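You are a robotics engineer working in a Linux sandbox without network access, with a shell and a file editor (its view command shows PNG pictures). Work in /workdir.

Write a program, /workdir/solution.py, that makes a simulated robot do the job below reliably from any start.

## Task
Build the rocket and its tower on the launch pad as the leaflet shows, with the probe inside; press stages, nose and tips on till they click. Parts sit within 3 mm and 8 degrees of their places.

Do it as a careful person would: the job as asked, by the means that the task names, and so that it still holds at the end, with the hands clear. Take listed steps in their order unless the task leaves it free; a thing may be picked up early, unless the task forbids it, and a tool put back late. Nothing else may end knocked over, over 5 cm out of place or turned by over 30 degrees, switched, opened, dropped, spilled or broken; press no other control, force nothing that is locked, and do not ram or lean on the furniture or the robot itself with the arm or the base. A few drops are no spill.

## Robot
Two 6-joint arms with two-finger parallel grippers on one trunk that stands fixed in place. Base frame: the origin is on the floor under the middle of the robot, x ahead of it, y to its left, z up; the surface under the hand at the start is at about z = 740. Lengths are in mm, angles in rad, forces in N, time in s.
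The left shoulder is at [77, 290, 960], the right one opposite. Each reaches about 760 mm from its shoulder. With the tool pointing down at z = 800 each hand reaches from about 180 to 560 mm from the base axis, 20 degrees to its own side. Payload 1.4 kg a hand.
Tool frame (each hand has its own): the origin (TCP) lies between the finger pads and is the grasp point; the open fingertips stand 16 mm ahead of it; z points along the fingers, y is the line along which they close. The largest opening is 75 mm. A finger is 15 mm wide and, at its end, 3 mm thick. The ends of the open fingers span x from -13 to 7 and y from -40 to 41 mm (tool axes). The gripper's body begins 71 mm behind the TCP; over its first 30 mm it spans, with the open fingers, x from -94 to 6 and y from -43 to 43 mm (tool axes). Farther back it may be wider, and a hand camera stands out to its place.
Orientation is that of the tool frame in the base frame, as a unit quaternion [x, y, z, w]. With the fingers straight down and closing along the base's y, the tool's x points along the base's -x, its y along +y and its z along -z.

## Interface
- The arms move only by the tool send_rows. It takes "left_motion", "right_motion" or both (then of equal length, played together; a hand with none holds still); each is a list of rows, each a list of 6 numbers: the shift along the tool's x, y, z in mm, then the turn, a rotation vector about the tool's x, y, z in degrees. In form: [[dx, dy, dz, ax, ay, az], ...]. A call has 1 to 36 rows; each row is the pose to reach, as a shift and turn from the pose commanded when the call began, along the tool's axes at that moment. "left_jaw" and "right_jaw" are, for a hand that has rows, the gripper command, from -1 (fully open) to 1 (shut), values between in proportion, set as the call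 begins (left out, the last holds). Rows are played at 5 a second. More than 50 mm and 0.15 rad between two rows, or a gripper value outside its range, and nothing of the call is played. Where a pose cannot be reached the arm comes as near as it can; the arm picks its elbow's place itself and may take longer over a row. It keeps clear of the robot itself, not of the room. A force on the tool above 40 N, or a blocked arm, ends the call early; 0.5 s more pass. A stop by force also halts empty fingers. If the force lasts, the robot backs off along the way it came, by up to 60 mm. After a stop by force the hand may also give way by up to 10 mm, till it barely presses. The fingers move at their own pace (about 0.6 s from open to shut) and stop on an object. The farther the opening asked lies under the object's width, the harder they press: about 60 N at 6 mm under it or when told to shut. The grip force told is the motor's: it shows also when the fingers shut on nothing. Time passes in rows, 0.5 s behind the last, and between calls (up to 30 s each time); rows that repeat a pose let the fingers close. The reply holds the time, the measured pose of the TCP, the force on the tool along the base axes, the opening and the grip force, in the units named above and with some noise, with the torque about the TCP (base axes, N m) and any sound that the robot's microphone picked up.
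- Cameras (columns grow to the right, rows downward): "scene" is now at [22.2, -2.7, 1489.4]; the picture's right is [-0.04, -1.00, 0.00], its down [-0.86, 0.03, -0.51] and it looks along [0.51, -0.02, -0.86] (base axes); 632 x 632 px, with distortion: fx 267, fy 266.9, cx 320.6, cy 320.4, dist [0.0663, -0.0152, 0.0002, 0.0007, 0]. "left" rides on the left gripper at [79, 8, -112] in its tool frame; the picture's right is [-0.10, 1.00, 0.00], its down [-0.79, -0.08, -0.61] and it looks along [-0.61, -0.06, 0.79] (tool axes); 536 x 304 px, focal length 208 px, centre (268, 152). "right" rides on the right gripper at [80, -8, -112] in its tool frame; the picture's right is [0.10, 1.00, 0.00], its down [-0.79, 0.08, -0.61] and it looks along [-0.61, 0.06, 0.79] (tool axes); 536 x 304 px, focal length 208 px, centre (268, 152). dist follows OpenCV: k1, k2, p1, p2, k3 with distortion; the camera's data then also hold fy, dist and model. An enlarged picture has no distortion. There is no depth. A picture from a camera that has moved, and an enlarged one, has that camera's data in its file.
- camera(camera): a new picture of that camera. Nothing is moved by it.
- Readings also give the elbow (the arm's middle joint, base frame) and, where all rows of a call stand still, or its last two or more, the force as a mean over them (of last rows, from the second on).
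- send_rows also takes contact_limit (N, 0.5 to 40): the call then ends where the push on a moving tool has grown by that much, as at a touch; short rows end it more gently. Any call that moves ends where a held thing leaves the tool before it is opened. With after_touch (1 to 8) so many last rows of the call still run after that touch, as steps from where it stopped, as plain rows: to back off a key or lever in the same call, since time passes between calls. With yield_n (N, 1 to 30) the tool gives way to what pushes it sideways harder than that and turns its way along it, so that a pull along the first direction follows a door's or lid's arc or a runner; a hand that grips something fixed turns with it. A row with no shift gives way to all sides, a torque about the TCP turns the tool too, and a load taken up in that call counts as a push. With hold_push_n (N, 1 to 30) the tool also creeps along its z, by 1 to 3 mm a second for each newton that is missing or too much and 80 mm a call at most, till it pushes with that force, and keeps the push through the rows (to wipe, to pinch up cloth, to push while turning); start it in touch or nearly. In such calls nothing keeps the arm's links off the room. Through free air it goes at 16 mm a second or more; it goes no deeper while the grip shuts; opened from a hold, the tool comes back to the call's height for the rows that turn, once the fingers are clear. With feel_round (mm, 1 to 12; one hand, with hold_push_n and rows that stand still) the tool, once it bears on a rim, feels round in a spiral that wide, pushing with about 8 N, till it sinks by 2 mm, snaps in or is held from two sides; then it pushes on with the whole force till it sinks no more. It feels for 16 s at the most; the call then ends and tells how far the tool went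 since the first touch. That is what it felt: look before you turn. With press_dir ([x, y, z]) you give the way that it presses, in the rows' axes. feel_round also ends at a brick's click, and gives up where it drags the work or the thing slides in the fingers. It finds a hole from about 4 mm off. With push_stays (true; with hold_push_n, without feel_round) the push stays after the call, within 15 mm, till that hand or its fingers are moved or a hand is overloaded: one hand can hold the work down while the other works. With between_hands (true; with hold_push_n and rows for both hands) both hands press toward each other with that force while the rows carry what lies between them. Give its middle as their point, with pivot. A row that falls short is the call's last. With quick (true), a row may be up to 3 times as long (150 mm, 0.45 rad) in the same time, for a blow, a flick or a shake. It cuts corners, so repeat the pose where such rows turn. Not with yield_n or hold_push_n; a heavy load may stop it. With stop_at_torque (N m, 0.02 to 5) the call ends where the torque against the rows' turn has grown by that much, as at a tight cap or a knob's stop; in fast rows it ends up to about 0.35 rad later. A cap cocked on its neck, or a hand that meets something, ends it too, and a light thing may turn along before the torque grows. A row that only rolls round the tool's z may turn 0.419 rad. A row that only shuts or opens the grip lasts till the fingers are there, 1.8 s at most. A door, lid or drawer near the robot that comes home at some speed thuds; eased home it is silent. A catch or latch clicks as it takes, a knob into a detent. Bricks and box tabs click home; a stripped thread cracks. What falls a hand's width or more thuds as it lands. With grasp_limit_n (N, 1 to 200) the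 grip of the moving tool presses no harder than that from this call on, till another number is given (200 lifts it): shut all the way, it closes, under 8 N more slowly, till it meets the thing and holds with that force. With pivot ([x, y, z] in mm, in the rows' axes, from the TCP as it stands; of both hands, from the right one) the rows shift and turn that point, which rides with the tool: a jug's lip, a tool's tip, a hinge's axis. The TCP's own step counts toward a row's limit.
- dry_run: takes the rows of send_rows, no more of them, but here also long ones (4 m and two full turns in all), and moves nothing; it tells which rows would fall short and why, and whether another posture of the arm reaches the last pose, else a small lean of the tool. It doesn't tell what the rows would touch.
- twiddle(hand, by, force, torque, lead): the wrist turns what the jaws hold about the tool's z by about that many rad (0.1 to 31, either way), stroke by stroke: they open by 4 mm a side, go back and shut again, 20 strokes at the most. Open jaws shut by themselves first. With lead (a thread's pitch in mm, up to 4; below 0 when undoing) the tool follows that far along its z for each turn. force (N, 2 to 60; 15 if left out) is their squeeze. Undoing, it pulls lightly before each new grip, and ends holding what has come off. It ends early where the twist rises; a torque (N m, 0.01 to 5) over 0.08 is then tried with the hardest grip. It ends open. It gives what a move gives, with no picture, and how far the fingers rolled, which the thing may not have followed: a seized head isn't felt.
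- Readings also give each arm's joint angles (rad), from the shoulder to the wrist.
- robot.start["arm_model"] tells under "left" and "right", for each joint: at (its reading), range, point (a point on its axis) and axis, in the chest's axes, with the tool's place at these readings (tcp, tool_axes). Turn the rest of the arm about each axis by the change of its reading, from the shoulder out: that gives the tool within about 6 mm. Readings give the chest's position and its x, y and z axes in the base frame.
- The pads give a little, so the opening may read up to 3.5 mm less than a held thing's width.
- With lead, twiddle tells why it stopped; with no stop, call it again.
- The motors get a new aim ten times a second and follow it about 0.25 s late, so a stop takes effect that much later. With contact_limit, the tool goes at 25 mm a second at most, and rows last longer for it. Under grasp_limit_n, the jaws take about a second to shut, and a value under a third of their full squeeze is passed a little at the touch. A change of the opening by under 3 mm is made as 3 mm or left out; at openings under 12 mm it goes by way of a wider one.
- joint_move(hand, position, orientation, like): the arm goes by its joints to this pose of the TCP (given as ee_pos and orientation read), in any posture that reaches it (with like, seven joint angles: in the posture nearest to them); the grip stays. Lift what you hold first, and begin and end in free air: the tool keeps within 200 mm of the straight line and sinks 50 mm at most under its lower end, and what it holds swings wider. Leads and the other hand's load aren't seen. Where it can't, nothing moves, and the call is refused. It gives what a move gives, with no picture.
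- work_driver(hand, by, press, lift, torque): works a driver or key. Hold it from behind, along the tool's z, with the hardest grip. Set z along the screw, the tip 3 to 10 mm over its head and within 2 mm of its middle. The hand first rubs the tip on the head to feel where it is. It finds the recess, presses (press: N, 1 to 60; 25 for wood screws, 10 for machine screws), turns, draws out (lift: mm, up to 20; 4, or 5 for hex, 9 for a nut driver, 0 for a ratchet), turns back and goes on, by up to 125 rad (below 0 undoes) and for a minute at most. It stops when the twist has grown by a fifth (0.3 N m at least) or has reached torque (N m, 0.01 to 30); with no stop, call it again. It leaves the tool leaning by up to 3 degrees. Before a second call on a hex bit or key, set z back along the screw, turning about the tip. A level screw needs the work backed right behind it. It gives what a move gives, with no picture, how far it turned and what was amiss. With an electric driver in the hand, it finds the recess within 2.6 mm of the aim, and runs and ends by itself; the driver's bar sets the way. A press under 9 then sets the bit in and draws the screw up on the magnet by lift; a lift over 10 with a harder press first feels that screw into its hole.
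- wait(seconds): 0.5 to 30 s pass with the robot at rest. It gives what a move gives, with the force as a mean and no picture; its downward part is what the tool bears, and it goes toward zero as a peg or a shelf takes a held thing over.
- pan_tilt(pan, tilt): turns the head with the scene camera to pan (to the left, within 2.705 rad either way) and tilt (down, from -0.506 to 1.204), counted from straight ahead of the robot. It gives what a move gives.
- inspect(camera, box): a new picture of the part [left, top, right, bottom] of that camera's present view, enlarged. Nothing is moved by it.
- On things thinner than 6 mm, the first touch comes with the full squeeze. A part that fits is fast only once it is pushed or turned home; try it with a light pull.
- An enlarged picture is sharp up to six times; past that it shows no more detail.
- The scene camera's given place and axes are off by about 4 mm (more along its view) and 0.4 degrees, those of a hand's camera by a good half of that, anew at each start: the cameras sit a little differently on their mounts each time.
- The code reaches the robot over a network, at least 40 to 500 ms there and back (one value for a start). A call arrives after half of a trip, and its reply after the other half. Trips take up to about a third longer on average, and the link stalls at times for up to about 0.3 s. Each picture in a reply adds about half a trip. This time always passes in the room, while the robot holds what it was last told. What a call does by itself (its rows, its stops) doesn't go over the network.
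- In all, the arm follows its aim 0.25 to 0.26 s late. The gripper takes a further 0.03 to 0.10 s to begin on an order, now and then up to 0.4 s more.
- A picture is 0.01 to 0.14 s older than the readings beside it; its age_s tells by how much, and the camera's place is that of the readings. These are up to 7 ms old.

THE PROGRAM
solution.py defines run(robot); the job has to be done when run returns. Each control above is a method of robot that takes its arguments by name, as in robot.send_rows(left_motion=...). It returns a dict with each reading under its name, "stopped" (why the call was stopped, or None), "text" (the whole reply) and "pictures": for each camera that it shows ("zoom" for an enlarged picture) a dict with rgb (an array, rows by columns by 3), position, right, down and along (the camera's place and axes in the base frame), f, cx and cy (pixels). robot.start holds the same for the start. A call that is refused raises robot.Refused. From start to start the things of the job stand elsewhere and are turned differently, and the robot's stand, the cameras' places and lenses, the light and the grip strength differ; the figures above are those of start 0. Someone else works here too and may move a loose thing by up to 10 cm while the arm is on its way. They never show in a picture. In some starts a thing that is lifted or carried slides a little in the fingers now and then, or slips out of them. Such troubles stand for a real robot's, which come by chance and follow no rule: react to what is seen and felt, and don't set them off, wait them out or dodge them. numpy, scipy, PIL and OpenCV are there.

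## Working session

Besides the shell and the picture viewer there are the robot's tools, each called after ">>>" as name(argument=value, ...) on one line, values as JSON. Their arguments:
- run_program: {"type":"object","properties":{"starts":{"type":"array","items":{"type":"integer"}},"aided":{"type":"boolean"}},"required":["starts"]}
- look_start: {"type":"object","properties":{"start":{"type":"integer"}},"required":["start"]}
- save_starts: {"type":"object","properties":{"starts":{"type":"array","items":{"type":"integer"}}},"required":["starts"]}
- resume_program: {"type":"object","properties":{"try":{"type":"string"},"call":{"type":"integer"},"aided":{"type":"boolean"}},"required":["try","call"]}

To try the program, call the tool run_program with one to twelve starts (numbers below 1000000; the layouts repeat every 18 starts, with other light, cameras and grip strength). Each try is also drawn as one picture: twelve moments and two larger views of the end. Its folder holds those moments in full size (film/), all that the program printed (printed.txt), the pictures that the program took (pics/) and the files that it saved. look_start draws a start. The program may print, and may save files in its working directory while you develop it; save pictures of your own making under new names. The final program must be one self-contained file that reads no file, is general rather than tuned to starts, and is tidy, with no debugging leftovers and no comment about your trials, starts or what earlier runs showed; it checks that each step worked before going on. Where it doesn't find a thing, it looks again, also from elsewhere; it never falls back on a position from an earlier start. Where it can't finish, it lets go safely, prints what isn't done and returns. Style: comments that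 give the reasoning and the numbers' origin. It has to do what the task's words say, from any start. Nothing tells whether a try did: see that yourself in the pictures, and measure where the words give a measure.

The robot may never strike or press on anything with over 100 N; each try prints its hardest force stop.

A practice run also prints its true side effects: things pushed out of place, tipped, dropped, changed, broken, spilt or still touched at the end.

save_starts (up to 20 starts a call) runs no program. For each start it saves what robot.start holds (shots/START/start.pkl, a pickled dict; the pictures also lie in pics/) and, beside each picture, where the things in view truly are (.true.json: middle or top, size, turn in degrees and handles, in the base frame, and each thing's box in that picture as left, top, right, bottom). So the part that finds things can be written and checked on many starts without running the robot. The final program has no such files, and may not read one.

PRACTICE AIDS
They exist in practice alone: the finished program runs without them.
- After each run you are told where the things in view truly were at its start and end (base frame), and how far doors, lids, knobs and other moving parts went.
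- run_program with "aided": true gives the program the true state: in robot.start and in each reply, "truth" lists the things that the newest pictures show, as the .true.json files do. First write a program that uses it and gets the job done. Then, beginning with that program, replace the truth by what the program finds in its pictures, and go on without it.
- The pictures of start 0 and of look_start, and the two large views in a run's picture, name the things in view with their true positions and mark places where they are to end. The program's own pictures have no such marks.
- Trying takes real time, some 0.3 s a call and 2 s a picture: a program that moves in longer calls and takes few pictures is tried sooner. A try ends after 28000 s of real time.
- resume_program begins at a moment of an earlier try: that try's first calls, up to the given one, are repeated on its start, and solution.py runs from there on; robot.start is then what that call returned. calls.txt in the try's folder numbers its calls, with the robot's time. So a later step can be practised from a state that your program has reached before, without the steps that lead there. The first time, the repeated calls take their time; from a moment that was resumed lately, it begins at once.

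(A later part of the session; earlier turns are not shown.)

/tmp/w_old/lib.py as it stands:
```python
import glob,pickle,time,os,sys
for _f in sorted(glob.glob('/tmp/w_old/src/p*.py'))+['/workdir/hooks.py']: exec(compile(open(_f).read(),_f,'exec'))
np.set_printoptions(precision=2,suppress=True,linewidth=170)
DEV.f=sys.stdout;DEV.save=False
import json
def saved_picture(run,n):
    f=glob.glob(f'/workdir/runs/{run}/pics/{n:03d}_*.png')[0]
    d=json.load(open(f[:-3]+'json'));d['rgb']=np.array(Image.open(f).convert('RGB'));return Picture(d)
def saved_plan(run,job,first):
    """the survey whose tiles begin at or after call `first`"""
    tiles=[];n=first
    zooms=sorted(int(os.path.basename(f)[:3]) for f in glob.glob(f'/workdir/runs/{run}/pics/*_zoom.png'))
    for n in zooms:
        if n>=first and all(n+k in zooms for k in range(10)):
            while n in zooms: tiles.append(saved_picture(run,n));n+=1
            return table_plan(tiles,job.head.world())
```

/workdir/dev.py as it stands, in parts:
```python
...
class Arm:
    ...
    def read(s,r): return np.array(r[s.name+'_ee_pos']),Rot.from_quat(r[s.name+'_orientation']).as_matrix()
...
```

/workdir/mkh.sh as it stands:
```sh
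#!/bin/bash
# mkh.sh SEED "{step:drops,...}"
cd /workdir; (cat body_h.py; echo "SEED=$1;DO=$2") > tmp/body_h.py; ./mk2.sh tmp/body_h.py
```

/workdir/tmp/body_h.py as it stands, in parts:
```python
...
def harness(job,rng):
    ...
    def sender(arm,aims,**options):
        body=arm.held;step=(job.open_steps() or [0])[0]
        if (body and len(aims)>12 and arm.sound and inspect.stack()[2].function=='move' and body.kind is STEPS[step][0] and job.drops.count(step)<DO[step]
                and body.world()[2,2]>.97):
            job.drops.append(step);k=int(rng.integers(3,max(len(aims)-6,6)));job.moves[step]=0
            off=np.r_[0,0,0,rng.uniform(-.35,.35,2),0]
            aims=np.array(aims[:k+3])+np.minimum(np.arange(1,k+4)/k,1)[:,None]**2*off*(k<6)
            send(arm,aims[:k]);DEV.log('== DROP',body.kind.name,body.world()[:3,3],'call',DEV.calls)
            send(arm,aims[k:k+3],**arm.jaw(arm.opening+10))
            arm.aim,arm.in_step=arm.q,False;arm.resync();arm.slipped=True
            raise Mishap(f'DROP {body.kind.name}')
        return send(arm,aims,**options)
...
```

```bash
cd /workdir && cat src/p8_find.py
```

```text
# ---------------------------------------------------------------------------
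# Finding things: enlarged pictures from the head are joined into one plan of the table
# ---------------------------------------------------------------------------

# All that the arms can reach (mm), and behind it what stands up from there; a pixel is 1 mm.
PLAN_X, PLAN_Y = (160, 870), (-700, 700)
ON_TABLE = spread((0.02, 0.02, 4), (3, 3, 0.1))
LEANING = spread(7, 4)      # what has fallen may have come to lean on something
FARTHEST = 760.0            # mm from a shoulder, at which a part is still worth finding


def table_plan(tiles, camera):
    """From pictures taken at the pose `camera`, the one that it would take if it looked straight down."""
    eye = camera[:3, 3]
    size = int(np.ptp(PLAN_Y)), int(np.ptp(PLAN_X))
    plan = Picture(dict(rgb=np.zeros((size[1], size[0], 3)), f=eye[2] - TABLE_Z, position=eye,
                        cx=PLAN_Y[1] - eye[1], cy=PLAN_X[1] - eye[0],
                        right=(0, -1, 0), down=(-1, 0, 0), along=(0, 0, -1)))
    plan.turn, plan.faintest, plan.any_colour = inverse(camera) @ plan.given, 0.2, False
    total = 1e-6
    for tile in tiles:
        H = plan.lens() @ plan.turn[:3, :3].T @ np.linalg.inv(tile.lens())
        inset = np.minimum.outer(*(np.minimum(np.arange(n), np.arange(n)[::-1]) for n in tile.size[::-1]))
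        weight = cv2.warpPerspective(inset.astype(np.float32) ** 2, H, size)[..., None]
        plan.rgb += weight * cv2.warpPerspective(cv2.GaussianBlur(tile.rgb, (0, 0), 0.6), H, size)
        total += weight
    plan.rgb /= total
    # The table's wood fills most of the plan, and so tells the colour of the light.
    warm = plan.rgb[..., 0] > 1.3 * plan.rgb[..., 2] + 20
    if warm.sum() < 2000:
        raise Setback('the table does not show')
    plan.rgb *= TOPS[WOOD] / np.median(plan.rgb[warm], axis=0)
    return plan


def likeness(rgb, colour):
    """How well each pixel passes for a colour in some light, from 0 to 1."""
    dark = 0.7 * WALLS[colour]
    span = 1.25 * TOPS[colour] - dark
    expected = dark + np.clip((rgb - dark) @ span / (span @ span), 0, 1)[..., None] * span
    off = np.linalg.norm(rgb - expected, axis=-1) / (0.1 * np.linalg.norm(expected, axis=-1) + 8)
    return 1 / (1 + off ** 4)


def liking(T):
    """From above, a lying cone can look like a standing one; most parts stand."""
    return 1.0 if T[2, 2] > 0.99 else 0.85 if T[2, 2] > 0.8 else 0.75


def come_to_rest(skin, turns, places, room):
    """Lowers a part, given by points round its middle, at some turns and places (x, y) onto the table and the
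    columns, and tips it over what it touches till it lies lowest. Gives its turns and its middle's heights."""
    corner = places.min(0) - np.linalg.norm(skin, axis=1).max() - 1
    x, y = (np.arange(a, 2 * b - a + 2) for a, b in zip(corner, (places.min(0) + places.max(0)) / 2))
    grid = np.stack(np.meshgrid(x, y, [0], indexing='ij'), -1)[:, :, 0]
    floor = np.max([np.where(distances(grid, c[None]) == 0, c[6], TABLE_Z) for c in room], axis=0)
    best, lowest, each = turns.copy(), np.full(len(turns), np.inf), np.arange(len(turns))
    for step in 7 * DEG * 0.88 ** np.arange(24):
        points = skin @ turns.transpose(0, 2, 1)
        u, v = np.moveaxis((points[..., :2] + (places - corner)[:, None] + 0.5).astype(int), -1, 0)
        needs = floor[u, v] - points[..., 2]
        touch = needs.argmax(1)
        lower = needs[each, touch] < lowest
        best[lower], lowest[lower] = turns[lower], needs[each, touch][lower]
        axes = np.cross(points[each, touch], (0, 0, 1))
        turns = Rotation.from_rotvec(step * axes / (np.linalg.norm(axes, axis=1, keepdims=True) + 1e-9)).as_matrix() @ turns
    return best, lowest


class Survey:
    """A plan in which things are sought by their colours, proved by their edges, and struck out.
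    `pad` is the pad's pose if that is known, `room` are the columns of all that is known, and
    `fallen` the kinds of which one has been dropped."""

    def __init__(self, plan, rng, pad, room, fallen):
        self.plan, self.camera, self.rng = plan, plan.given, rng
        self.pad, self.room, self.fallen = pad, room, fallen
        self.eye = self.camera[:3, 3]
        rgb = cv2.GaussianBlur(plan.rgb, (0, 0), 0.8)
        # Of the parts, only the yellow lattice of the tower has no one colour.
        self.like = np.array([likeness(rgb, colour or YELLOW) for colour in range(len(TOPS))])
        self.unexplained = np.ones(rgb.shape[:2], np.float32)
        self.things = []
        self.notes = []  # dev
        wood = cv2.morphologyEx((self.like[WOOD] > 0.5).astype(np.uint8), cv2.MORPH_OPEN, np.ones((9, 9)))
        if not wood.any():
            raise Setback('the table does not show')
        outline = max(cv2.findContours(wood, cv2.RETR_EXTERNAL, cv2.CHAIN_APPROX_SIMPLE)[0], key=cv2.contourArea)
        self.table = cv2.fillConvexPoly(np.zeros_like(wood), cv2.convexHull(outline), 1)
        # Where parts may stand: among the wood, with the notches closed that they make in its outline.
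        # The far half keeps its wide notches: the leaflet stands there, with pictures of parts on it.
        wood = cv2.morphologyEx(cv2.fillPoly(np.zeros_like(wood), [outline], 1), cv2.MORPH_CLOSE, np.ones((75, 75)))
        wood[len(wood) // 2:] = self.table[len(wood) // 2:]
        self.ground = cv2.erode(wood & self.table, np.ones((9, 9)))

    def pixels(self, points):
        return self.plan.pixels(apply(inverse(self.camera), points))

    def points(self, pixels, z=TABLE_Z):
        rays = self.plan.rays(np.reshape(pixels, (-1, 2))) @ self.camera[:3, :3].T
        return self.eye + rays * (z - self.eye[2]) / rays[:, 2:]

    def draw(self, shape, T, step=None):
        """Pixels on a thing and just round it (as wood), their heights, colours and area each."""
        corners = np.clip(self.pixels(apply(T, shape.corners)), -100, self.plan.size + 100)
        step = step or max(np.sqrt(np.prod(np.ptp(corners, axis=0))) / 15, 1)
        grid = np.meshgrid(*(np.arange(a - 2 * step, b + 2 * step, step)
                             for a, b in zip(corners.min(0).round(), corners.max(0))))
        pixels = np.stack(grid, -1).reshape(-1, 2)
        rays = self.plan.rays(pixels) @ self.camera[:3, :3].T
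        depth, which, colour, _ = cast([(shape, T)], self.eye, rays)
        near = cv2.dilate((which == 0).reshape(grid[0].shape).astype(np.uint8), np.ones((3, 3))).ravel() > 0
        return pixels[near], (self.eye[2] + depth * rays[:, 2])[near], colour[near], step ** 2

    def strike_out(self, shape, T):
        self.things.append((shape, T))
        pixels, _, colour, _ = self.draw(shape, T, 1)
        keep = self.plan.inside(pixels) & (colour != WOOD)
        u, v = pixels[keep].astype(int).T
        explained = np.zeros_like(self.unexplained)
        explained[v, u] = np.minimum(2 * self.like[colour[keep], v, u], 1)
        if COLLAR in self.fallen:       # it is hardly darker than the pad
            explained[v, u] *= 1 - (colour[keep] == SLATE) * self.like[BLACK, v, u] ** 4
        self.unexplained *= 1 - cv2.dilate(explained, np.ones((4, 4)))

    def worth(self, shape, T, shifts):
        """For each shift of a thing: the area (mm2) that it explains, less twice what gainsays it."""
        pixels, z, colour, area = self.draw(shape, T)
        scale = self.plan.f / (self.eye[2] - z)
        moved = pixels + (shifts @ self.camera[:2, :2])[:, None] * scale[:, None]
        u, v = np.moveaxis(np.clip(moved + 0.5, 0, self.plan.size - 1).astype(int), -1, 0)
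        like, wood = self.like[colour, v, u], self.like[WOOD, v, u]
        gain = np.where(colour == WOOD, like - 0.8, np.where(colour == UNKNOWN, like, like - (1 - like) * (0.5 + wood)))
        return (gain * self.unexplained[v, u]).sum(1) * area, (colour != WOOD).sum() * area

    def onto_pad(self, shape, T):
        """What seems to lie on the table within the pad's outline lies on the pad, nearer to the camera."""
        ray = apply(T, shape.centre) - self.eye
        raised = shift(*ray * PAD_TOP / ray[2]) @ T
        if self.pad is not None and distances(apply(raised, shape.centre) * [1, 1, 0], PAD.room(self.pad)) == 0:
            return raised
        return T

    def coloured(self, shape, T):
        """How well each pixel passes for the main colour of a thing, and for nothing that is known."""
        colours = self.draw(shape, T)[2]
        main = np.bincount(colours[colours != WOOD]).argmax()
        return (self.like[main] > np.maximum(self.like[WOOD], 0.5)) * self.unexplained

    def guesses(self, kind):
        """(worth for its area, pose) for each way that a kind may rest in each cell that has its colour."""
        found = []
        for rest in kind.rests_after_fall if kind in self.fallen else kind.rests:
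            rest = shift(*-apply(rest, kind.shape.centre)[:2], 0) @ rest
            v, u = np.nonzero(cv2.blur(self.coloured(kind.shape, on_table(450, 0) @ rest), (15, 15))[::4, ::4] > 0.18)
            places = self.points(4 * np.c_[u, v], apply(rest, kind.shape.centre)[2] + TABLE_Z)[:, :2]
            u, v = np.clip(self.pixels(np.c_[places, np.full(len(places), TABLE_Z)]), 0, self.plan.size - 1).astype(int).T
            places = places[(self.ground[v, u] > 0) & (np.linalg.norm(np.abs(places) - SHOULDER[:2], axis=1) < FARTHEST)]
            cells = (places // 70) @ [100, 1]
            for cell in np.unique(cells):
                middle = places[cells == cell].mean(0)
                shifts = places[cells == cell] - middle
                for yaw in kind.yaws(rest):
                    worth, area = self.worth(kind.shape, on_table(*middle, yaw) @ rest, shifts)
                    while worth.max() > 0.05 * area:       # a cell may hold two small parts
                        best = shifts[worth.argmax()]
                        T = on_table(*middle + best, yaw) @ rest
                        found.append((worth.max() / area * liking(rest), self.onto_pad(kind.shape, T)))
                        worth[np.linalg.norm(shifts - best, axis=1) < 2 * kind.shape.radius] = -np.inf
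        return found

    def tumbles(self, kind, T, rest):
        """The likeliest poses near a guess T for a part that was about to come to a `rest`, and met something."""
        shape, centre = kind.shape, apply(T, kind.shape.centre)
        room = self.room[[distances(centre * [1, 1, 0], column[None]) < shape.radius + 15 for column in self.room]]
        if not len(room):
            return []
        middle = shape.skin.mean(0)
        turns = np.array([(rot(2, yaw) @ rest)[:3, :3] for yaw in kind.yaws(rest)])
        shifts = np.array(list(itertools.product(range(-12, 13, 4), repeat=2)))
        turns, shifts = np.repeat(turns, len(shifts), 0), np.tile(shifts, (len(turns), 1))
        ray = centre - self.eye
        places = (centre + 5 * ray / ray[2] + turns @ (middle - shape.centre))[:, :2] + shifts   # it lies a little higher
        turns, heights = come_to_rest(shape.skin - middle, turns, places, room)
        points = (shape.skin - middle) @ turns.transpose(0, 2, 1) + np.c_[places, heights][:, None]
        u, v = np.moveaxis(np.clip(self.pixels(points[:, ::3]) + 0.5, 0, self.plan.size - 1).astype(int), -1, 0)
        covered = self.coloured(shape, T)[v, u].mean(1) * (points[..., 2].min(1) < TABLE_Z + 32)
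        poses = [pose(turns[k], (*places[k], heights[k])) @ shift(*-middle) for k in np.argsort(-covered)[:150] if covered[k]]
        found = []
        for T in sorted(poses, key=lambda T: -self.worth(shape, T, np.zeros((1, 2)))[0][0]):
            turned = [np.linalg.norm(twist_of(inverse(other) @ kind.nearest(T, other))[:3]) for other in found]
            if len(found) < 4 and min(turned, default=np.inf) > 15 * DEG:
                found.append(T)
        return found

    def prove(self, kind, T, sigma=ON_TABLE):
        """Fits a guess to the edges. Gives its pose and its merit: its worth, scaled down by the edges not met."""
        pivot = shift(*apply(T, kind.shape.centre))
        if kind in (PAD, RACK):
            # These are guessed at coarsely, and are so long that the camera's error along its view shows in their size.
            sigma = sigma + spread(0, (3, 3, 8))
        fit = Fit(self.plan, self.camera, [(kind.shape, T)] + self.things, [0], pivot, np.diag(sigma ** 2), self.rng)
        # One view tells little of its distance: its lowest corner is kept where it was.
        sunk = np.diff([apply(pose, kind.shape.corners)[:, 2].min() for pose in (fit.poses()[0], T)])
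        ray = pivot[:3, 3] - self.eye
        T = shift(*ray * sunk / ray[2]) @ fit.poses()[0]
        worth, area = self.worth(kind.shape, T, np.zeros((1, 2)))
        # Only its faint inner edges tell which way round the pad lies.
        share = fit.plain_share if kind is PAD else fit.share
        self.last = worth[0] / area, share  # dev
        return worth[0] * share ** 2 * liking(T) * (share > 0.45 and worth[0] > 0.15 * area), T

    def candidates(self, kind, count, thorough):
        """(merit, pose) at the likeliest few places, for the best of the guesses at each."""
        guesses = sorted(self.guesses(kind), key=lambda guess: -guess[0])
        found = []
        while guesses and len(found) < count:
            centres = np.array([apply(T, kind.shape.centre) for _, T in guesses])
            here = np.linalg.norm(centres - centres[0], axis=1) < 25
            tries = [T for (worth, T), near in zip(guesses, here) if near and worth > 0.7 * guesses[0][0]]
            standing, lying, upended = ([T for T in tries if int(T[2, 2] / 0.99) == up] for up in (1, 0, -1))
            lying = lying[:6 if kind in self.fallen else 3]
            options = [self.prove(kind, T) for T in standing[:5] + lying + upended[:3]]
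            if kind in self.fallen and len(found) < 3:
                options += [self.prove(kind, T, LEANING) for rest in kind.rests_after_fall
                            for T in self.tumbles(kind, tries[0], rest)]
            if thorough and len(found) < 3 and guesses[0][0] > 0.25:
                # The tail may have rolled its slots any way.
                rolls = np.arange(0, 90, 15) * DEG if kind is TAIL else (0, 0)
                options += [self.prove(kind, T @ rot(2, roll), LEANING) for T in lying[:3] for roll in rolls]
            found.append(max(options, key=lambda option: option[0]))
            guesses = [guess for guess, near in zip(guesses, here) if not near]
        return found

    def find(self, wanted):
        """Finds things of the kinds in the list `wanted`. Gives a list of (kind, pose)."""
        wanted, found = list(wanted), []
        for kinds, spare, thorough in (({PAD}, 4, False), (set(wanted), 4, False), (set(wanted), 12, True)):
            options = [(merit, kind, T) for kind in dict.fromkeys(wanted) if kind in kinds
                       for merit, T in self.candidates(kind, wanted.count(kind) + spare, thorough) if merit > 0]
            while options:
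                options.sort(key=lambda option: option[0])
                merit, kind, T = options.pop()
                # What was struck out meanwhile may have taken its colours, or hidden its edges.
                fresh, T = self.prove(kind, T, 0.3 * ON_TABLE) if kind in wanted else (0, T)
                if fresh > 0.7 * merit:
                    self.notes.append(self.last)  # dev
                    self.strike_out(kind.shape, T)
                    wanted.remove(kind)
                    found.append((kind, T))
                elif fresh > 0:
                    options.append((fresh, kind, T))
        return found

    def clutter(self):
        """Columns for whatever else is on the table, from the near edges of its outline. They rise in steps
        at 15 degrees from upright: the leaflet leans back by about 25, and parts may stand close before it."""
        foreign = (self.like[WOOD] < 0.3).astype(np.uint8) & cv2.erode(self.table, np.ones((15, 15)))
        for shape, T in self.things:
            outline = cv2.convexHull(self.pixels(apply(T, shape.corners)).round().astype(np.int32))
            cv2.polylines(cv2.fillConvexPoly(foreign, outline, 0), [outline], True, 0, 9)
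        foreign[PLAN_X[1] - 260:] = 0       # the robot's own frame shows there
        foreign = cv2.morphologyEx(foreign, cv2.MORPH_OPEN, np.ones((11, 11)))
        columns = []
        for outline in cv2.findContours(foreign, cv2.RETR_EXTERNAL, cv2.CHAIN_APPROX_SIMPLE)[0]:
            corners = self.points(cv2.approxPolyDP(cv2.convexHull(outline), 2, True))[:, :2]
            size = np.ptp(corners, axis=0).max()
            for a, b in zip(corners, np.roll(corners, 1, 0)):
                middle, inward = (a + b) / 2, unit(b - a)[::-1] * [1, -1]
                inward *= np.sign(inward @ (corners.mean(0) - middle))
                if inward @ unit(middle - self.eye[:2]) > 0.2:
                    columns += [(*middle + (back + 10) * inward, np.arctan2(*(b - a)[::-1]), np.linalg.norm(b - a) / 2,
                                 10, 0, TABLE_Z + top)
                                for back, top in ((0, 45), (12, 110), (30, 200), (55, 350)) if top < 2.5 * size]
        return np.array(columns).reshape(-1, 7)

    def spots(self):
        """A grid of places well inside the table, where a part may be put down."""
        inner = cv2.erode(self.table, np.ones((81, 81)), borderValue=0)
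        v, u = np.nonzero(inner[::20, ::20])
        return self.points(20 * np.c_[u, v])
```

```bash
cd /workdir && cat src/p8b_scene.py; cat tmp/t82.py
```

```text
# ---------------------------------------------------------------------------
# The scene: all bodies, the cameras that measure them, and the arms' ways between them
# ---------------------------------------------------------------------------

SHAPE_ERROR = spread(0.15, 0.1)             # how well the shapes above match the real parts
UNPLACED = spread((0, 0, 20), (30, 30, 0))  # all that is known is that it rests on the table
SLID = spread((2, 8, 2), (4, 0.5, 4))       # how a part may slide between the pads, along the tool's axes
JOLTED = spread(2.0, (1.0, 1.0, 3.0))       # and how it may have moved in its seat
IN_RACK = spread((1.0, 0.3, 1.0), (1.5, 0.4, 0.2))


def box_round(points, view, zoom):
    """The part of a camera's view that shows some points (in its frame), enlarged by no more than `zoom`."""
    pixels = np.clip(view.pixels(points), 0, view.size)
    half = view.size * np.clip(((np.ptp(pixels, axis=0) + 24) / view.size).max(), 1 / zoom, 1) / 2
    middle = np.clip((pixels.min(0) + pixels.max(0)) / 2, half, view.size - half)
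    return [int(round(v)) for v in (*(middle - half), *(middle + half))]


class Scene:
    def __init__(self, robot):
        self.robot, self.belief, self.rng = robot, Belief(), np.random.default_rng(0)
        self.arms = [Arm(robot, self.belief, name) for name in ('left', 'right')]
        self.head = None
        self.pad, rack = Body(self.belief, PAD), Body(self.belief, RACK)
        self.stock = ([self.pad, rack] + [Body(self.belief, FIN, rack, slot, IN_RACK) for slot in RACK_SLOTS]
                      + [Body(self.belief, kind) for kind, _, _ in STEPS if kind is not FIN])
        self.clutter, self.spots = np.zeros((0, 7)), None

    def bodies(self):
        """Those whose places are known."""
        return [body for body in self.stock if not any(b.lost for b in body.line())]

    def room(self, *without):
        return np.vstack([b.kind.room(b.world()) for b in self.bodies() if b not in without] + [self.clutter])

    def outline(self, body):
        return apply(body.world(), body.kind.shape.corners)

    # -- measuring --

    def things(self, viewer):
        """The bodies, the hand from which they are seen, and one that holds something."""
        hands = [shape for arm in self.arms if arm is viewer or arm.held for shape in arm.own_shapes(arm.world())]
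        return [(b.kind.shape, b.world()) for b in self.bodies()] + hands

    def fit(self, body, picture, camera, looser=0):
        """Fits one body in a picture from the frame `camera`. Also gives what that measures in the filter."""
        pivot = body.world()
        A = adjoint(inverse(pivot)) @ (body.jacobian() - camera.jacobian())
        return Fit(picture, camera.world() @ picture.turn, self.things(camera.parent), [self.bodies().index(body)],
                   pivot, A @ self.belief.P @ A.T + looser, self.rng), A

    def find_roll(self, body, picture, camera):
        """A tail that lies may have rolled its slots any way: this takes the roll that fits best."""
        def share(roll):
            body.relabel(rot(2, roll))
            fit, _ = self.fit(body, picture, camera, np.diag(spread((2, 2, 4), 1) ** 2))
            body.relabel(rot(2, -roll))
            return fit.share + 0.05 * (roll == 0)

        if roll := max(np.arange(-4, 5) * 10 * DEG, key=share):
            DEV.log('    rolled', roll / DEG)  # dev
            body.relabel(rot(2, roll))
            body.loosen(spread((2, 2, 4), 1))

    def measure(self, body, picture, camera, wary=False):
        """True if the body's edges are met about where they are expected. It also tries whether
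        a held one has slid in the fingers and, if `wary`, whether any other has shifted a little."""
        held = isinstance(body.parent, Arm)
        if wary and not held and body.kind is TAIL and abs(body.world()[2, 2]) < 0.7:
            self.find_roll(body, picture, camera)
        fit, A = self.fit(body, picture, camera)
        if (wary or held) and fit.count and fit.share < 0.85:
            if held:
                sigma, axes = SLID, inverse(body.T) @ shift(*PINCH)
            elif body.parent:
                sigma, axes = JOLTED, np.eye(4)
            else:
                sigma = 2 * ON_TABLE if body.world()[2, 2] > 0.999 else np.maximum(2 * ON_TABLE, spread(6, 2))
                axes = inverse(body.world()) @ self.middle(body)
            B = adjoint(axes) * sigma
            wider, _ = self.fit(body, picture, camera, B @ B.T)
            if wider.share > max(fit.share + 0.15, 0.58):
                DEV.log('    slid', body.kind.name, fit.share, wider.share, wider.twist / spread(1, 1))  # dev
                body.loosen(sigma, axes)
                fit = wider
        body.last = (fit.count, fit.share, fit.surprise if fit.count else 0)  # dev
        if fit.share > 0.45 and fit.surprise < 5:
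            self.belief.update(A, *fit.measurement(SHAPE_ERROR))
            body.doubts = 0
            return True
        body.doubts += fit.count > 30 and fit.share < 0.3
        return False

    def orient(self, picture, camera, bodies, floor):
        """Fits some bodies as a whole: that tells the camera's error more surely than any one of them.
        `floor` allows for the errors of their own poses. True if enough of them was met."""
        T = camera.world()
        A = adjoint(inverse(T)) @ (self.pad.jacobian() - camera.jacobian())
        fit = Fit(picture, T, self.things(camera.parent), [self.bodies().index(body) for body in bodies], T,
                  A @ self.belief.P @ A.T, self.rng)
        DEV.log('      pic orient', fit.count, fit.share, fit.twist / spread(1, 1))  # dev
        if fit.share > 0.3:
            self.belief.update(A, *fit.measurement(floor))
        return fit.share > 0.3

    def observe(self, picture, camera, bodies=None, focus=None):
        """Measures some bodies or all, one in the hand last. Gives those that were met."""
        bodies = sorted(bodies or self.bodies(), key=lambda body: isinstance(body.parent, Arm))
        seen = [body for body in bodies if self.measure(body, picture, camera, body is focus)]
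        DEV.observed(self, picture, camera, bodies)  # dev
        return seen

    def compare(self, picture, camera, *bodies):
        """Measures what is built and some more bodies in one picture. Gives those that were met."""
        built = [body for body in self.bodies() if body.built]
        self.orient(picture, camera, [body for body in built if body.kind is not TOWER_ARM and body.kind is not TOWER], spread(0.1, 0.4))
        return self.observe(picture, camera, built + list(bodies))

    def picture(self, arm, points):
        """A picture from the hand, enlarged on some points by up to four times."""
        return arm.picture(box_round(apply(inverse(arm.camera.world()), points), arm.view, 4))

    def head_picture(self, points):
        box = box_round(apply(inverse(self.head.world()), points), self.view, 6)
        return Picture(self.robot.inspect(camera='scene', box=box)['pictures']['zoom'])

    def look_round(self, arm):
        picture = arm.picture()
        self.orient(picture, arm.camera, [body for body in self.bodies() if body is not arm.held], spread(0.2, 1.0))
        return self.observe(picture, arm.camera)

    def look_at(self, arm, body):
        """True if an enlarged picture from the hand shows the body."""
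        return body in self.observe(self.picture(arm, self.outline(body)), arm.camera, body.line()[::-1], body)

    def viewpoints(self, body):
        """Free poses of the hands over a body, as (arm, joints), those that show most of its edges first."""
        centre, room, found = self.middle(body)[:3, 3], self.room(), []
        index = self.bodies().index(body)
        for arm, heading, lean, ahead, up in itertools.product(self.arms, (-50, -15, 15, 50), (0, 20, 40),
                                                               (-40, 20, 70), (70, 140)):
            toward = np.arctan2(*(centre - arm.base[:3, 3])[1::-1]) + heading * DEG
            T = shift(*centre) @ rot(2, toward) @ shift(ahead, 0, up) @ rot(1, -lean * DEG) @ TOOL_DOWN
            q = arm.joints_for(T)
            if (np.isfinite(posture_cost(q)) and frame_air(arm, q[None]) > 10
                    and clearances(*hand_balls(T[None], FULL_OPENING), room).min() > 20):
                edges = Edges(arm.view, T @ arm.camera.T, self.things(None) + arm.own_shapes(T), [index], 0)
                found.append((arm.view.inside(edges.pixel, 15).sum() / (100 + up), arm, q))
        return [(arm, q) for merit, arm, q in sorted(found, key=lambda option: -option[0]) if merit > 0.08]

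    def look_for(self, body):
        """True if a body shows from one of the three best viewpoints that are well apart."""
        views = self.viewpoints(body)
        for _ in range(3):
            if views:
                arm, q = views[0]
                self.travel(arm, q)
                self.look_round(arm)
                if self.look_at(arm, body):
                    return True
                views = [view for view in views if view[0] is not arm or np.abs(view[1] - q).max() > 0.5]
        return False

    def calibrate(self, arm):
        """The hand's camera is degrees off at first: three views of the table show by how much."""
        pad = self.pad.world()[:3, 3]
        toward = np.arctan2(*(pad - arm.base[:3, 3])[1::-1])
        for heading, lean in ((0, 25), (35, 15), (-35, 30)):
            T = (shift(min(pad[0], 510), pad[1], TABLE_Z + 215) @ rot(2, toward + heading * DEG) @ shift(-120, 0, 0)
                 @ rot(1, -lean * DEG) @ TOOL_DOWN)
            q = arm.joints_for(T)
            if np.isfinite(q).all():
                self.travel(arm, np.clip(q, Q_MIN, Q_MAX))
                picture = arm.picture()
                if self.orient(picture, arm.camera, self.bodies(), spread(0.3, 2.0)):
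                    self.observe(picture, arm.camera)

    # -- finding --

    def as_kind(self, body):
        """A body with all that stands on it."""
        things = [(b.kind.shape, inverse(body.world()) @ b.world()) for b in self.stock if body in b.line()]
        return body.kind if len(things) == 1 else Assembly(things)

    def relocate(self, plan, camera, wanted):
        """Seeks some bodies anywhere in a plan. Those that it does not show stay as they were."""
        survey = Survey(plan, self.rng, None if self.pad in wanted else self.pad.world(), self.room(*wanted),
                        {body.kind for body in wanted if body.fallen})
        wanted = [body for body in wanted if not any(b in wanted for b in body.line()[1:])]
        for body in self.bodies():
            if not any(b in wanted for b in body.line()):
                survey.strike_out(body.kind.shape, body.world())
        kinds = [self.as_kind(body) for body in wanted]
        found = survey.find(kinds)
        placed = []
        while found:
            # Like bodies go to the nearest of the places found.
            _, i, j = min((np.linalg.norm((body.world() - T)[:3, 3]), i, j) for i, body in enumerate(wanted)
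                          for j, (kind, T) in enumerate(found) if kinds[i] is kind and body not in placed)
            body, T = wanted[i], found.pop(j)[1]
            DEV.log('  found', body.kind.name, T[:3, 3], round(T[2, 2], 2), 'was', body.world()[:3, 3] if not body.lost else '-')  # dev
            # One that touches another may lean on it.
            leans = self.spots is not None and not body.kind in (PAD, RACK) and distances(
                apply(T, body.kind.shape.skin), self.room(body)).min() < 4
            self.rest(body, T, LEANING if leans else 0.6 * ON_TABLE)
            body.lost, body.built, body.doubts = False, body is self.pad, 0
            placed.append(body)
        for body in placed:
            # It was found relative to the camera, and so shares the camera's error.
            self.unsettle(body, UNPLACED)
            A = adjoint(inverse(self.middle(body)))[2:5] @ (body.jacobian() - camera.jacobian())
            self.belief.update(A, np.diag((0.4 * ON_TABLE[2:5]) ** -2), np.zeros(3))
            self.measure(body, plan, camera)
        return survey

    def rest(self, body, T, sigma):
        """Puts a body on the table. One that lies may do so at a somewhat other slope than its kind's,
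        and the tail may have rolled any of its slots up."""
        if T[2, 2] < 0.99:
            sigma = np.maximum(sigma, spread((4, 4, 0), (0, 0, 0.7)))
        body.put(None, T, spread((0, 0, 20 * (body.kind is TAIL and T[2, 2] < 0.99)), 0))
        self.unsettle(body, sigma)

    def unsettle(self, body, sigma):
        """Allows that a body has moved; `sigma` holds along the base's axes, about the body's middle."""
        body.loosen(sigma, inverse(body.world()) @ self.middle(body))

    def middle(self, body):
        return shift(*apply(body.world(), body.kind.shape.centre))

    def unsure(self):
        return [body for body in self.stock
                if body.lost or (body.doubts > 1 and not body.built and not isinstance(body.parent, Arm))]

    def survey(self):
        """Takes the whole table in from the head, with the arms out of the way."""
        for arm in self.arms:
            self.park(arm)
        if self.head is None:
            self.robot.pan_tilt(pan=0.0, tilt=0.95)
            self.view = Picture(self.robot.camera(camera='scene')['pictures']['scene'])
            self.head = Frame(self.belief, None, self.view.given, spread(0.4, (4, 4, 7)))
        view, side = self.view, 0.5 * self.view.f
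        corners = view.pixels(apply(inverse(view.given), [(x, y, TABLE_Z) for x in PLAN_X for y in PLAN_Y]))
        low, high = np.clip(corners.min(0), 0, view.size), np.clip(corners.max(0), 0, view.size) - side
        lefts, tops = (np.linspace(a, b, int((b - a) / (0.95 * side)) + 2) for a, b in zip(low, high))
        tiles = [Picture(self.robot.inspect(camera='scene', box=[int(v) for v in (u, v, u + side, v + side)])
                         ['pictures']['zoom']) for v in tops for u in lefts]
        plan = table_plan(tiles, self.head.world())
        DEV.plan(plan, tiles)  # dev
        loose = [body for body in self.bodies() if not body.built and not isinstance(body.parent, Arm)]
        for body in loose:
            if not self.measure(body, plan, self.head):
                body.doubts = 2
        survey = self.relocate(plan, self.head, self.unsure())
        if self.spots is None:
            self.clutter, self.spots = survey.clutter(), survey.spots()
        DEV.observed(self, plan, self.head, self.bodies())  # dev

    def glance(self, arm):
        """Seeks what is in doubt in one picture from the hand. A wrong pose on the table may pass in a
        picture that is not enlarged, so there the other ways to rest are tried in any case."""
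        picture, suspect = arm.picture(), [body for body in self.unsure() if body.parent is None]
        self.observe(picture, arm.camera)
        if wanted := list(dict.fromkeys(suspect + self.unsure())):
            with contextlib.suppress(Setback):      # the hand may be looking past the table
                self.relocate(table_plan([picture], arm.camera.world()), arm.camera, wanted)

    def search(self):
        """The head does not see behind the rocket or close under itself: the hands look there."""
        for x, y, lean in ((270, 130, -20), (400, 130, 15), (400, 350, 10), (480, 150, 35)):
            for arm in self.arms:
                if self.unsure():
                    T = shift(x, y * arm.side, TABLE_Z + 230) @ rot(2, -20 * DEG * arm.side) @ rot(1, -lean * DEG)
                    self.travel(arm, arm.joints_above(shift(0, 0, -60) @ T @ TOOL_DOWN, 60))
                    self.glance(arm)

    # -- moving --

    def load(self, arm):
        """Balls in the tool frame that cover what the hand holds."""
        if arm.held is None:
            return np.zeros((0, 4))
        corners = arm.held.kind.shape.corners
        corners = corners[::len(corners) // 60 + 1]
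        return np.c_[apply(arm.held.T, corners), np.full(len(corners), 2.0)]

    def move(self, arm, q, **options):
        """Takes an arm to the joints q, clear of everything, and of the other arm if that is out over the table."""
        room = [arm_columns(other, other.q) for other in self.arms if other is not arm and not other.parked()]
        arm.follow(*travel_path(arm, q, np.vstack(room + [self.room(arm.held)]), self.load(arm)), **options)
        if arm.calls > 15:
            arm.resync()
        if arm.q[2] < -50 * DEG:
            arm.take_readings(self.robot.wait(seconds=3))     # a stretched arm is slow to come to rest

    def park(self, arm):
        if not arm.parked():
            self.move(arm, arm.park)

    def travel(self, arm, q, **options):
        for other in self.arms:
            if other is not arm:
                self.park(other)
        self.move(arm, q, **options)

"""regression of the first survey over all saved tiles"""
import sys;sys.path.insert(0,'/workdir')
from lib import *
from multiprocessing import Pool
def one(run):
    tiles=[Picture(t) for t in pickle.load(open(f'{run}/tiles.pkl','rb'))]
    cam=tiles[0].given@inverse(tiles[0].turn)
    plan=table_plan(tiles,cam)
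    job=DEV.restore('runs/044_start95/ck/27.pkl',None)
    kinds=[job.as_kind(b) for b in job.stock if b.kind is not FIN]
    s=Survey(plan,np.random.default_rng(0),None,set())
    found=s.find(kinds)
    odd=[]
    if len(found)!=len(kinds): odd.append(('missing',len(kinds)-len(found)))
    for k,T in found:
        name=getattr(k,'name','rack')
        if (T[2,2]<.99)!=(name=='nose'): odd.append((name,T[:3,3].round(),round(T[2,2],2)))
    tips=[n[1] for (k,T),n in zip(found,s.notes) if k is TIP];nose=[n[1] for (k,T),n in zip(found,s.notes) if k is NOSE]
    return run,odd,min(tips),np.mean(tips),nose[0] if nose else 0
runs={r.split('start')[1].split('/')[0]:r[:-10] for r in sorted(glob.glob('runs/0[34]*/tiles.pkl')) if 'resum' not in r}
runs=[r for r in runs.values() if os.path.exists(r+'/ck') and min(int(f[:-4]) for f in os.listdir(r+'/ck'))<60]
with Pool(2) as p: R=p.map(one,runs)
print(len(R))
for r in R:
    if r[1]: print(r)
A=np.array([r[2:] for r in R]);print('min',A.min(0),'mean',A.mean(0))
```

```bash
cd /workdir && sed -i 's/s=Survey(plan,np.random.default_rng(0),None,set())/s=Survey(plan,np.random.default_rng(0),None,np.zeros((0,7)),set())/; s/with Pool(2)/with Pool(1)/' tmp/t82.py && python3 - <<'P'
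s=open('body_h.py').read()
s=s.replace("k=int(rng.integers(3,max(len(aims)-6,6)));","k=int(rng.integers(2,8) if rng.random()<.7 else rng.integers(3,max(len(aims)-6,6)));")
s=s.replace("off*(k<6)","off*(k<8)")
open('body_h.py','w').write(s)
P
cat lib.py | head -40; (OMP_NUM_THREADS=1 nohup python3 tmp/t82.py > tmp/t82.out 2>&1 &) ; sleep 20; cat tmp/t82.out; ./mkh.sh 11 "{0:1,1:0,2:1,3:0,4:1,5:0,6:1,7:0,8:0,9:0,10:1,11:0,12:0,13:1,14:1,15:1,16:1,17:1,18:1,19:1}"
```

```text
import glob,pickle,time,os,sys
for _f in sorted(glob.glob('/workdir/src/p*.py'))+['/workdir/hooks.py']: exec(compile(open(_f).read(),_f,'exec'))
np.set_printoptions(precision=2,suppress=True,linewidth=170)
DEV.f=sys.stdout;DEV.save=False
import json
def saved_picture(run,n):
    f=glob.glob(f'/workdir/runs/{run}/pics/{n:03d}_*.png')[0]
    d=json.load(open(f[:-3]+'json'));d['rgb']=np.array(Image.open(f).convert('RGB'));return Picture(d)
def saved_plan(run,job,first):
    """the survey whose tiles begin at or after call `first`"""
    tiles=[];n=first
    zooms=sorted(int(os.path.basename(f)[:3]) for f in glob.glob(f'/workdir/runs/{run}/pics/*_zoom.png'))
    for n in zooms:
        if n>=first and all(n+k in zooms for k in range(10)):
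            while n in zooms: tiles.append(saved_picture(run,n));n+=1
            return table_plan(tiles,job.head.world())
```

>>> run_program(starts=[0,1,2,3], aided=true)

```text
start 0: the program ran to its end; ended at 3197 s after 1466 calls; force stops 0; side effects: rocket fin is still touched; picture: runs/052_start0/film.png
truly, at the start (base frame, mm): rocket tail middle [321.0, 264.0, 774.0], turned -50.0 degrees; rocket fin middle [381.0, 17.0, 766.0], turned -15.0 degrees; rocket fin middle [372.0, -18.0, 766.0], turned -15.0 degrees; rocket fin middle [363.0, -53.0, 766.0], turned -15.0 degrees; rocket fin middle [354.0, -88.0, 766.0], turned -15.0 degrees; space probe middle [571.0, 192.0, 755.0], turned 36.0 degrees; side booster middle [638.0, -51.0, 777.0], turned 109.0 degrees; side booster middle [394.0, -323.0, 777.0], turned -126.0 degrees; side booster middle [360.0, -242.0, 777.0], turned 161.0 degrees; side booster middle [346.0, -148.0, 777.0], turned -145.0 degrees; launch tower middle [558.0, 149.0, 817.0], turned -85.0 degrees; tower arm middle [683.0, 4.0, 746.0], turned 11.0 degrees; lower tank middle [483.0, 416.0, 767.0], turned 57.0 degrees; tapered collar middle [440.0, 100.0, 755.0], turned -103.0 degrees; upper tank middle [342.0, 87.0, 759.0], turned -152.0 degrees; nose cone middle [682.0, 130.0, 758.0], turned -60.0 degrees
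truly, at the end (base frame, mm): rocket tail middle [510.0, -69.0, 787.0], turned -90.0 degrees; rocket fin middle [546.0, -69.0, 791.0], turned 0.0 degrees; rocket fin middle [510.0, -33.0, 791.0], turned 90.0 degrees; rocket fin middle [510.0, -105.0, 791.0], turned -90.0 degrees; space probe middle [571.0, 192.0, 755.0], turned 36.0 degrees; side booster middle [544.0, -35.0, 790.0], turned 125.0 degrees; side booster middle [544.0, -102.0, 790.0], turned 75.0 degrees; side booster middle [477.0, -102.0, 790.0], turned 118.0 degrees; side booster middle [477.0, -36.0, 790.0], turned -124.0 degrees; launch tower middle [510.0, 15.0, 831.0], turned -90.0 degrees; tower arm middle [509.0, -19.0, 896.0], turned -90.0 degrees; lower tank middle [510.0, -69.0, 840.0], turned -96.0 degrees; tapered collar middle [386.0, -250.0, 757.0], turned -131.0 degrees; upper tank middle [341.0, 79.0, 759.0], turned -151.0 degrees; nose cone middle [682.0, 130.0, 758.0], turned -60.0 degrees; booster tip middle [544.0, -102.0, 833.0], turned 141.0 degrees
Setback: DROP tail
Setback: the tail is not in the hand
Setback: DROP fin
Setback: the fin is not in the hand
Setback: no way is found to fit the fin
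Setback: no way is found to fit the fin
Setback: no way is found to fit the fin
Setback: no way is found to fit the fin
Setback: no way is found to fit the fin
FAILED 4 fin
Setback: DROP booster
Setback: the booster is not in the hand
Setback: DROP tip
Setback: the tip is not in the hand
Setback: no way is found to fit the tip
Setback: no way is found to fit the tip
Setback: no way is found to fit the tip
Setback: no way is found to fit the tip
Setback: no way is found to fit the tip
FAILED 12 tip
Setback: DROP lower tank
Setback: the lower tank is not in the hand
Setback: DROP collar
Setback: the collar is not in the hand
Setback: the collar is not where it was
Setback: the collar is not where it was let go
Setback: the collar is not where it was
Setback: the collar is not where it was let go
Setback: the collar is not where it was let go
Setback: the collar is not where it was let go
Setback: the collar is not where it was let go
Setback: the collar is not where it was let go
Setback: the collar is not where it was let go
Setback: the collar is not where it was
Setback: the collar is not where it was
Setback: the collar is not where it was
Setback: the collar is not where it was
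Setback: the collar is not where it was
FAILED 14 collar
Setback: the tower has slid in the fingers
Setback: DROP tower arm
Setback: the tower arm is not in the hand
drops [0, 2, 6, 10, 13, 14, 19]

start 1: the program ran to its end; ended at 3067 s after 1329 calls; force stops 0; side effects: rocket upper on the floor; picture: runs/052_start1/film.png
truly, at the start (base frame, mm): rocket tail middle [572.0, 213.0, 774.0], turned 104.0 degrees; rocket fin middle [257.0, -30.0, 766.0], turned 3.0 degrees; rocket fin middle [259.0, -66.0, 766.0], turned 3.0 degrees; rocket fin middle [261.0, -102.0, 766.0], turned 3.0 degrees; rocket fin middle [262.0, -138.0, 766.0], turned 3.0 degrees; space probe middle [321.0, 286.0, 755.0], turned 7.0 degrees; side booster middle [591.0, 21.0, 777.0], turned 64.0 degrees; side booster middle [365.0, -322.0, 777.0], turned -29.0 degrees; side booster middle [465.0, -183.0, 777.0], turned 54.0 degrees; side booster middle [349.0, -235.0, 777.0], turned 104.0 degrees; launch tower middle [389.0, 141.0, 817.0], turned -123.0 degrees; tower arm middle [500.0, -271.0, 746.0], turned -80.0 degrees; lower tank middle [323.0, 206.0, 767.0], turned -141.0 degrees; tapered collar middle [483.0, 237.0, 755.0], turned 127.0 degrees; upper tank middle [367.0, 403.0, 759.0], turned -17.0 degrees; nose cone middle [579.0, -71.0, 758.0], turned -125.0 degrees
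truly, at the end (base frame, mm): rocket tail middle [460.0, -69.0, 787.0], turned 90.0 degrees; rocket fin middle [424.0, -69.0, 791.0], turned -180.0 degrees; rocket fin middle [460.0, -105.0, 791.0], turned -90.0 degrees; rocket fin middle [496.0, -69.0, 791.0], turned 0.0 degrees; rocket fin middle [461.0, -33.0, 791.0], turned 90.0 degrees; side booster middle [427.0, -102.0, 790.0], turned -18.0 degrees; side booster middle [494.0, -102.0, 790.0], turned 137.0 degrees; side booster middle [494.0, -36.0, 790.0], turned 77.0 degrees; side booster middle [427.0, -36.0, 790.0], turned -27.0 degrees; launch tower middle [460.0, 14.0, 831.0], turned 180.0 degrees; tower arm middle [460.0, -19.0, 896.0], turned -90.0 degrees; lower tank middle [460.0, -69.0, 840.0], turned -139.0 degrees; tapered collar middle [460.0, -69.0, 874.0], turned 50.0 degrees; nose cone middle [579.0, -71.0, 758.0], turned -125.0 degrees; booster tip middle [494.0, -36.0, 833.0], turned -113.0 degrees; booster tip middle [427.0, -102.0, 833.0], turned -161.0 degrees
Setback: DROP tail
Setback: the tail is not in the hand
Setback: the tail has slid in the fingers
Setback: DROP fin
Setback: the fin is not in the hand
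Setback: DROP fin
Setback: the fin is not in the hand
Setback: DROP booster
Setback: the booster is not in the hand
Setback: DROP tip
Setback: the tip is not in the hand
Setback: DROP lower tank
Setback: the lower tank is not in the hand
Setback: DROP collar
Setback: the collar is not in the hand
Setback: DROP upper tank
Setback: the upper tank is not in the hand
Setback: no way is found to fit the upper tank
Setback: no way is found to fit the upper tank
Setback: no way is found to fit the upper tank
Setback: no way is found to fit the upper tank
Setback: no way is found to fit the upper tank
FAILED 15 upper tank
Setback: DROP tower
Setback: the tower is not in the hand
Setback: DROP tower arm
Setback: the tower arm is not in the hand
drops [0, 2, 4, 6, 10, 13, 14, 15, 18, 19]

start 2: the program ran to its end; ended at 3297 s after 1250 calls; force stops 0; side effects: none; picture: runs/052_start2/film.png
truly, at the start (base frame, mm): rocket tail middle [414.0, 274.0, 774.0], turned -117.0 degrees; rocket fin middle [388.0, 50.0, 766.0], turned 5.0 degrees; rocket fin middle [391.0, 14.0, 766.0], turned 5.0 degrees; rocket fin middle [395.0, -22.0, 766.0], turned 5.0 degrees; rocket fin middle [398.0, -58.0, 766.0], turned 5.0 degrees; space probe middle [571.0, 379.0, 755.0], turned -130.0 degrees; side booster middle [442.0, 187.0, 777.0], turned -172.0 degrees; side booster middle [478.0, -358.0, 777.0], turned -128.0 degrees; side booster middle [629.0, -155.0, 777.0], turned 139.0 degrees; side booster middle [439.0, -185.0, 777.0], turned 38.0 degrees; launch tower middle [604.0, 164.0, 817.0], turned -110.0 degrees; tower arm middle [514.0, -181.0, 746.0], turned -143.0 degrees; lower tank middle [579.0, 248.0, 767.0], turned 119.0 degrees; tapered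 collar middle [372.0, 355.0, 755.0], turned 100.0 degrees; upper tank middle [373.0, 174.0, 759.0], turned 162.0 degrees; nose cone middle [629.0, 362.0, 758.0], turned -114.0 degrees
truly, at the end (base frame, mm): rocket tail middle [560.0, -19.0, 787.0], turned -90.0 degrees; rocket fin middle [386.0, 90.0, 743.0], turned 13.0 degrees; rocket fin middle [559.0, 17.0, 791.0], turned 90.0 degrees; rocket fin middle [560.0, -56.0, 791.0], turned -90.0 degrees; space probe middle [571.0, 379.0, 755.0], turned -130.0 degrees; side booster middle [431.0, 41.0, 752.0], turned 7.0 degrees; side booster middle [594.0, 14.0, 790.0], turned -81.0 degrees; side booster middle [593.0, -52.0, 790.0], turned -158.0 degrees; side booster middle [527.0, 14.0, 790.0], turned -129.0 degrees; launch tower middle [714.0, 304.0, 752.0], turned -13.0 degrees; tower arm middle [470.0, 135.0, 746.0], turned -105.0 degrees; lower tank middle [560.0, -19.0, 840.0], turned -160.0 degrees; tapered collar middle [371.0, -468.0, 757.0], turned 134.0 degrees; upper tank middle [373.0, 174.0, 759.0], turned 162.0 degrees; nose cone middle [629.0, 362.0, 758.0], turned -114.0 degrees; booster tip middle [594.0, 14.0, 833.0], turned 111.0 degrees
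Setback: DROP tail
Setback: the tail is not in the hand
Setback: the tail is not between the fingers
Setback: DROP fin
Setback: the fin is not in the hand
Setback: no way is found to fit the fin
Setback: no way is found to fit the fin
Setback: no way is found to fit the fin
Setback: no way is found to fit the fin
Setback: no way is found to fit the fin
FAILED 4 fin
Setback: DROP booster
Setback: the booster is not in the hand
Setback: no way is found to fit the booster
Setback: no way is found to fit the booster
Setback: no way is found to fit the booster
Setback: no way is found to fit the booster
Setback: no way is found to fit the booster
FAILED 8 booster
Setback: DROP tip
Setback: the tip is not in the hand
FAILED 10 tip
Setback: DROP lower tank
Setback: the lower tank is not in the hand
Setback: the lower tank is not where it was let go
Setback: DROP collar
Setback: the collar is not in the hand
Setback: the collar is not where it was
Setback: the collar is not where it was
Setback: the collar is not where it was
Setback: the collar is not where it was
Setback: the collar is not where it was
Setback: the collar is not where it was
Setback: the collar is not where it was
Setback: the collar is not where it was
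Setback: the collar is not where it was
Setback: the collar is not where it was
Setback: the collar is not where it was
Setback: the collar is not where it was let go
Setback: the collar is not where it was
Setback: the collar is not where it was let go
Setback: the collar is not where it was
Setback: the collar is not where it was
FAILED 14 collar
Setback: DROP tower
Setback: the tower is not in the hand
Setback: no way is found to fit the tower
Setback: no way is found to fit the tower
Setback: no way is found to fit the tower
Setback: no way is found to fit the tower
Setback: no way is found to fit the tower
FAILED 18 tower
drops [0, 2, 6, 10, 13, 14, 18]

start 3: the program ran to its end; ended at 4652 s after 1449 calls; force stops 0; side effects: rocket collar on the floor; picture: runs/052_start3/film.png
truly, at the start (base frame, mm): rocket tail middle [393.0, 367.0, 774.0], turned 170.0 degrees; rocket fin middle [359.0, -21.0, 766.0], turned 9.0 degrees; rocket fin middle [365.0, -56.0, 766.0], turned 9.0 degrees; rocket fin middle [370.0, -92.0, 766.0], turned 9.0 degrees; rocket fin middle [376.0, -128.0, 766.0], turned 9.0 degrees; space probe middle [414.0, 128.0, 755.0], turned 142.0 degrees; side booster middle [428.0, -266.0, 777.0], turned 51.0 degrees; side booster middle [621.0, -9.0, 777.0], turned -119.0 degrees; side booster middle [357.0, -266.0, 777.0], turned 15.0 degrees; side booster middle [394.0, -332.0, 777.0], turned 106.0 degrees; launch tower middle [607.0, 119.0, 817.0], turned -114.0 degrees; tower arm middle [543.0, -222.0, 746.0], turned -34.0 degrees; lower tank middle [576.0, 392.0, 767.0], turned -126.0 degrees; tapered collar middle [320.0, 121.0, 755.0], turned -90.0 degrees; upper tank middle [628.0, 179.0, 759.0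], turned 27.0 degrees; nose cone middle [507.0, 156.0, 758.0], turned -142.0 degrees
truly, at the end (base frame, mm): rocket tail middle [511.0, -69.0, 787.0], turned 180.0 degrees; rocket fin middle [547.0, -70.0, 791.0], turned 0.0 degrees; rocket fin middle [436.0, -30.0, 762.0], turned 177.0 degrees; rocket fin middle [510.0, -33.0, 791.0], turned 90.0 degrees; rocket fin middle [510.0, -106.0, 791.0], turned -90.0 degrees; space probe middle [416.0, 120.0, 755.0], turned 146.0 degrees; side booster middle [544.0, -36.0, 790.0], turned 149.0 degrees; side booster middle [477.0, -102.0, 790.0], turned -70.0 degrees; side booster middle [477.0, -36.0, 790.0], turned 52.0 degrees; side booster middle [543.0, -103.0, 790.0], turned 78.0 degrees; launch tower middle [526.0, 57.0, 752.0], turned -12.0 degrees; tower arm middle [543.0, -222.0, 746.0], turned -34.0 degrees; lower tank middle [511.0, -69.0, 840.0], turned -96.0 degrees; tapered collar middle [455.0, 412.0, 21.0], turned 24.0 degrees; upper tank middle [628.0, 179.0, 759.0], turned 27.0 degrees; nose cone middle [407.0, -466.0, 758.0], turned -62.0 degrees
Setback: DROP tail
Setback: the tail is not in the hand
Setback: DROP fin
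Setback: the fin is not in the hand
Setback: the fin is not where it was
Setback: DROP fin
Setback: the fin is not in the hand
Setback: no way is found to fit the fin
Setback: the fin is not where it was
Setback: the fin is not where it was
Setback: the fin is not where it was
Setback: the fin is not where it was
Setback: the fin is not where it was
Setback: the fin is not where it was
Setback: the fin is not where it was
Setback: the fin is not where it was
Setback: the fin is not where it was
Setback: the fin is not where it was
Setback: the fin is not where it was
Setback: the fin is not where it was
Setback: the fin is not where it was
Setback: the fin is not where it was
Setback: the fin is not where it was
Setback: the fin is not where it was
Setback: the fin is not where it was
Setback: the fin is not where it was
FAILED 4 fin
Setback: DROP booster
Setback: the booster is not in the hand
Setback: DROP tip
Setback: the tip is not in the hand
FAILED 10 tip
Setback: DROP lower tank
Setback: the lower tank is not in the hand
Setback: DROP collar
Setback: the collar is not in the hand
Setback: no way is found to fit the collar
Setback: no way is found to fit the collar
Setback: the collar is not where it was
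Setback: the collar is not where it was
Setback: no way is found to fit the collar
Setback: no way is found to fit the collar
Setback: no way is found to fit the collar
FAILED 14 collar
Setback: DROP tower
Setback: the tower is not in the hand
Setback: no way is found to fit the tower
Setback: no way is found to fit the tower
Setback: no way is found to fit the tower
Setback: no way is found to fit the tower
Setback: no way is found to fit the tower
FAILED 18 tower
drops [0, 2, 4, 6, 10, 13, 14, 18]
```

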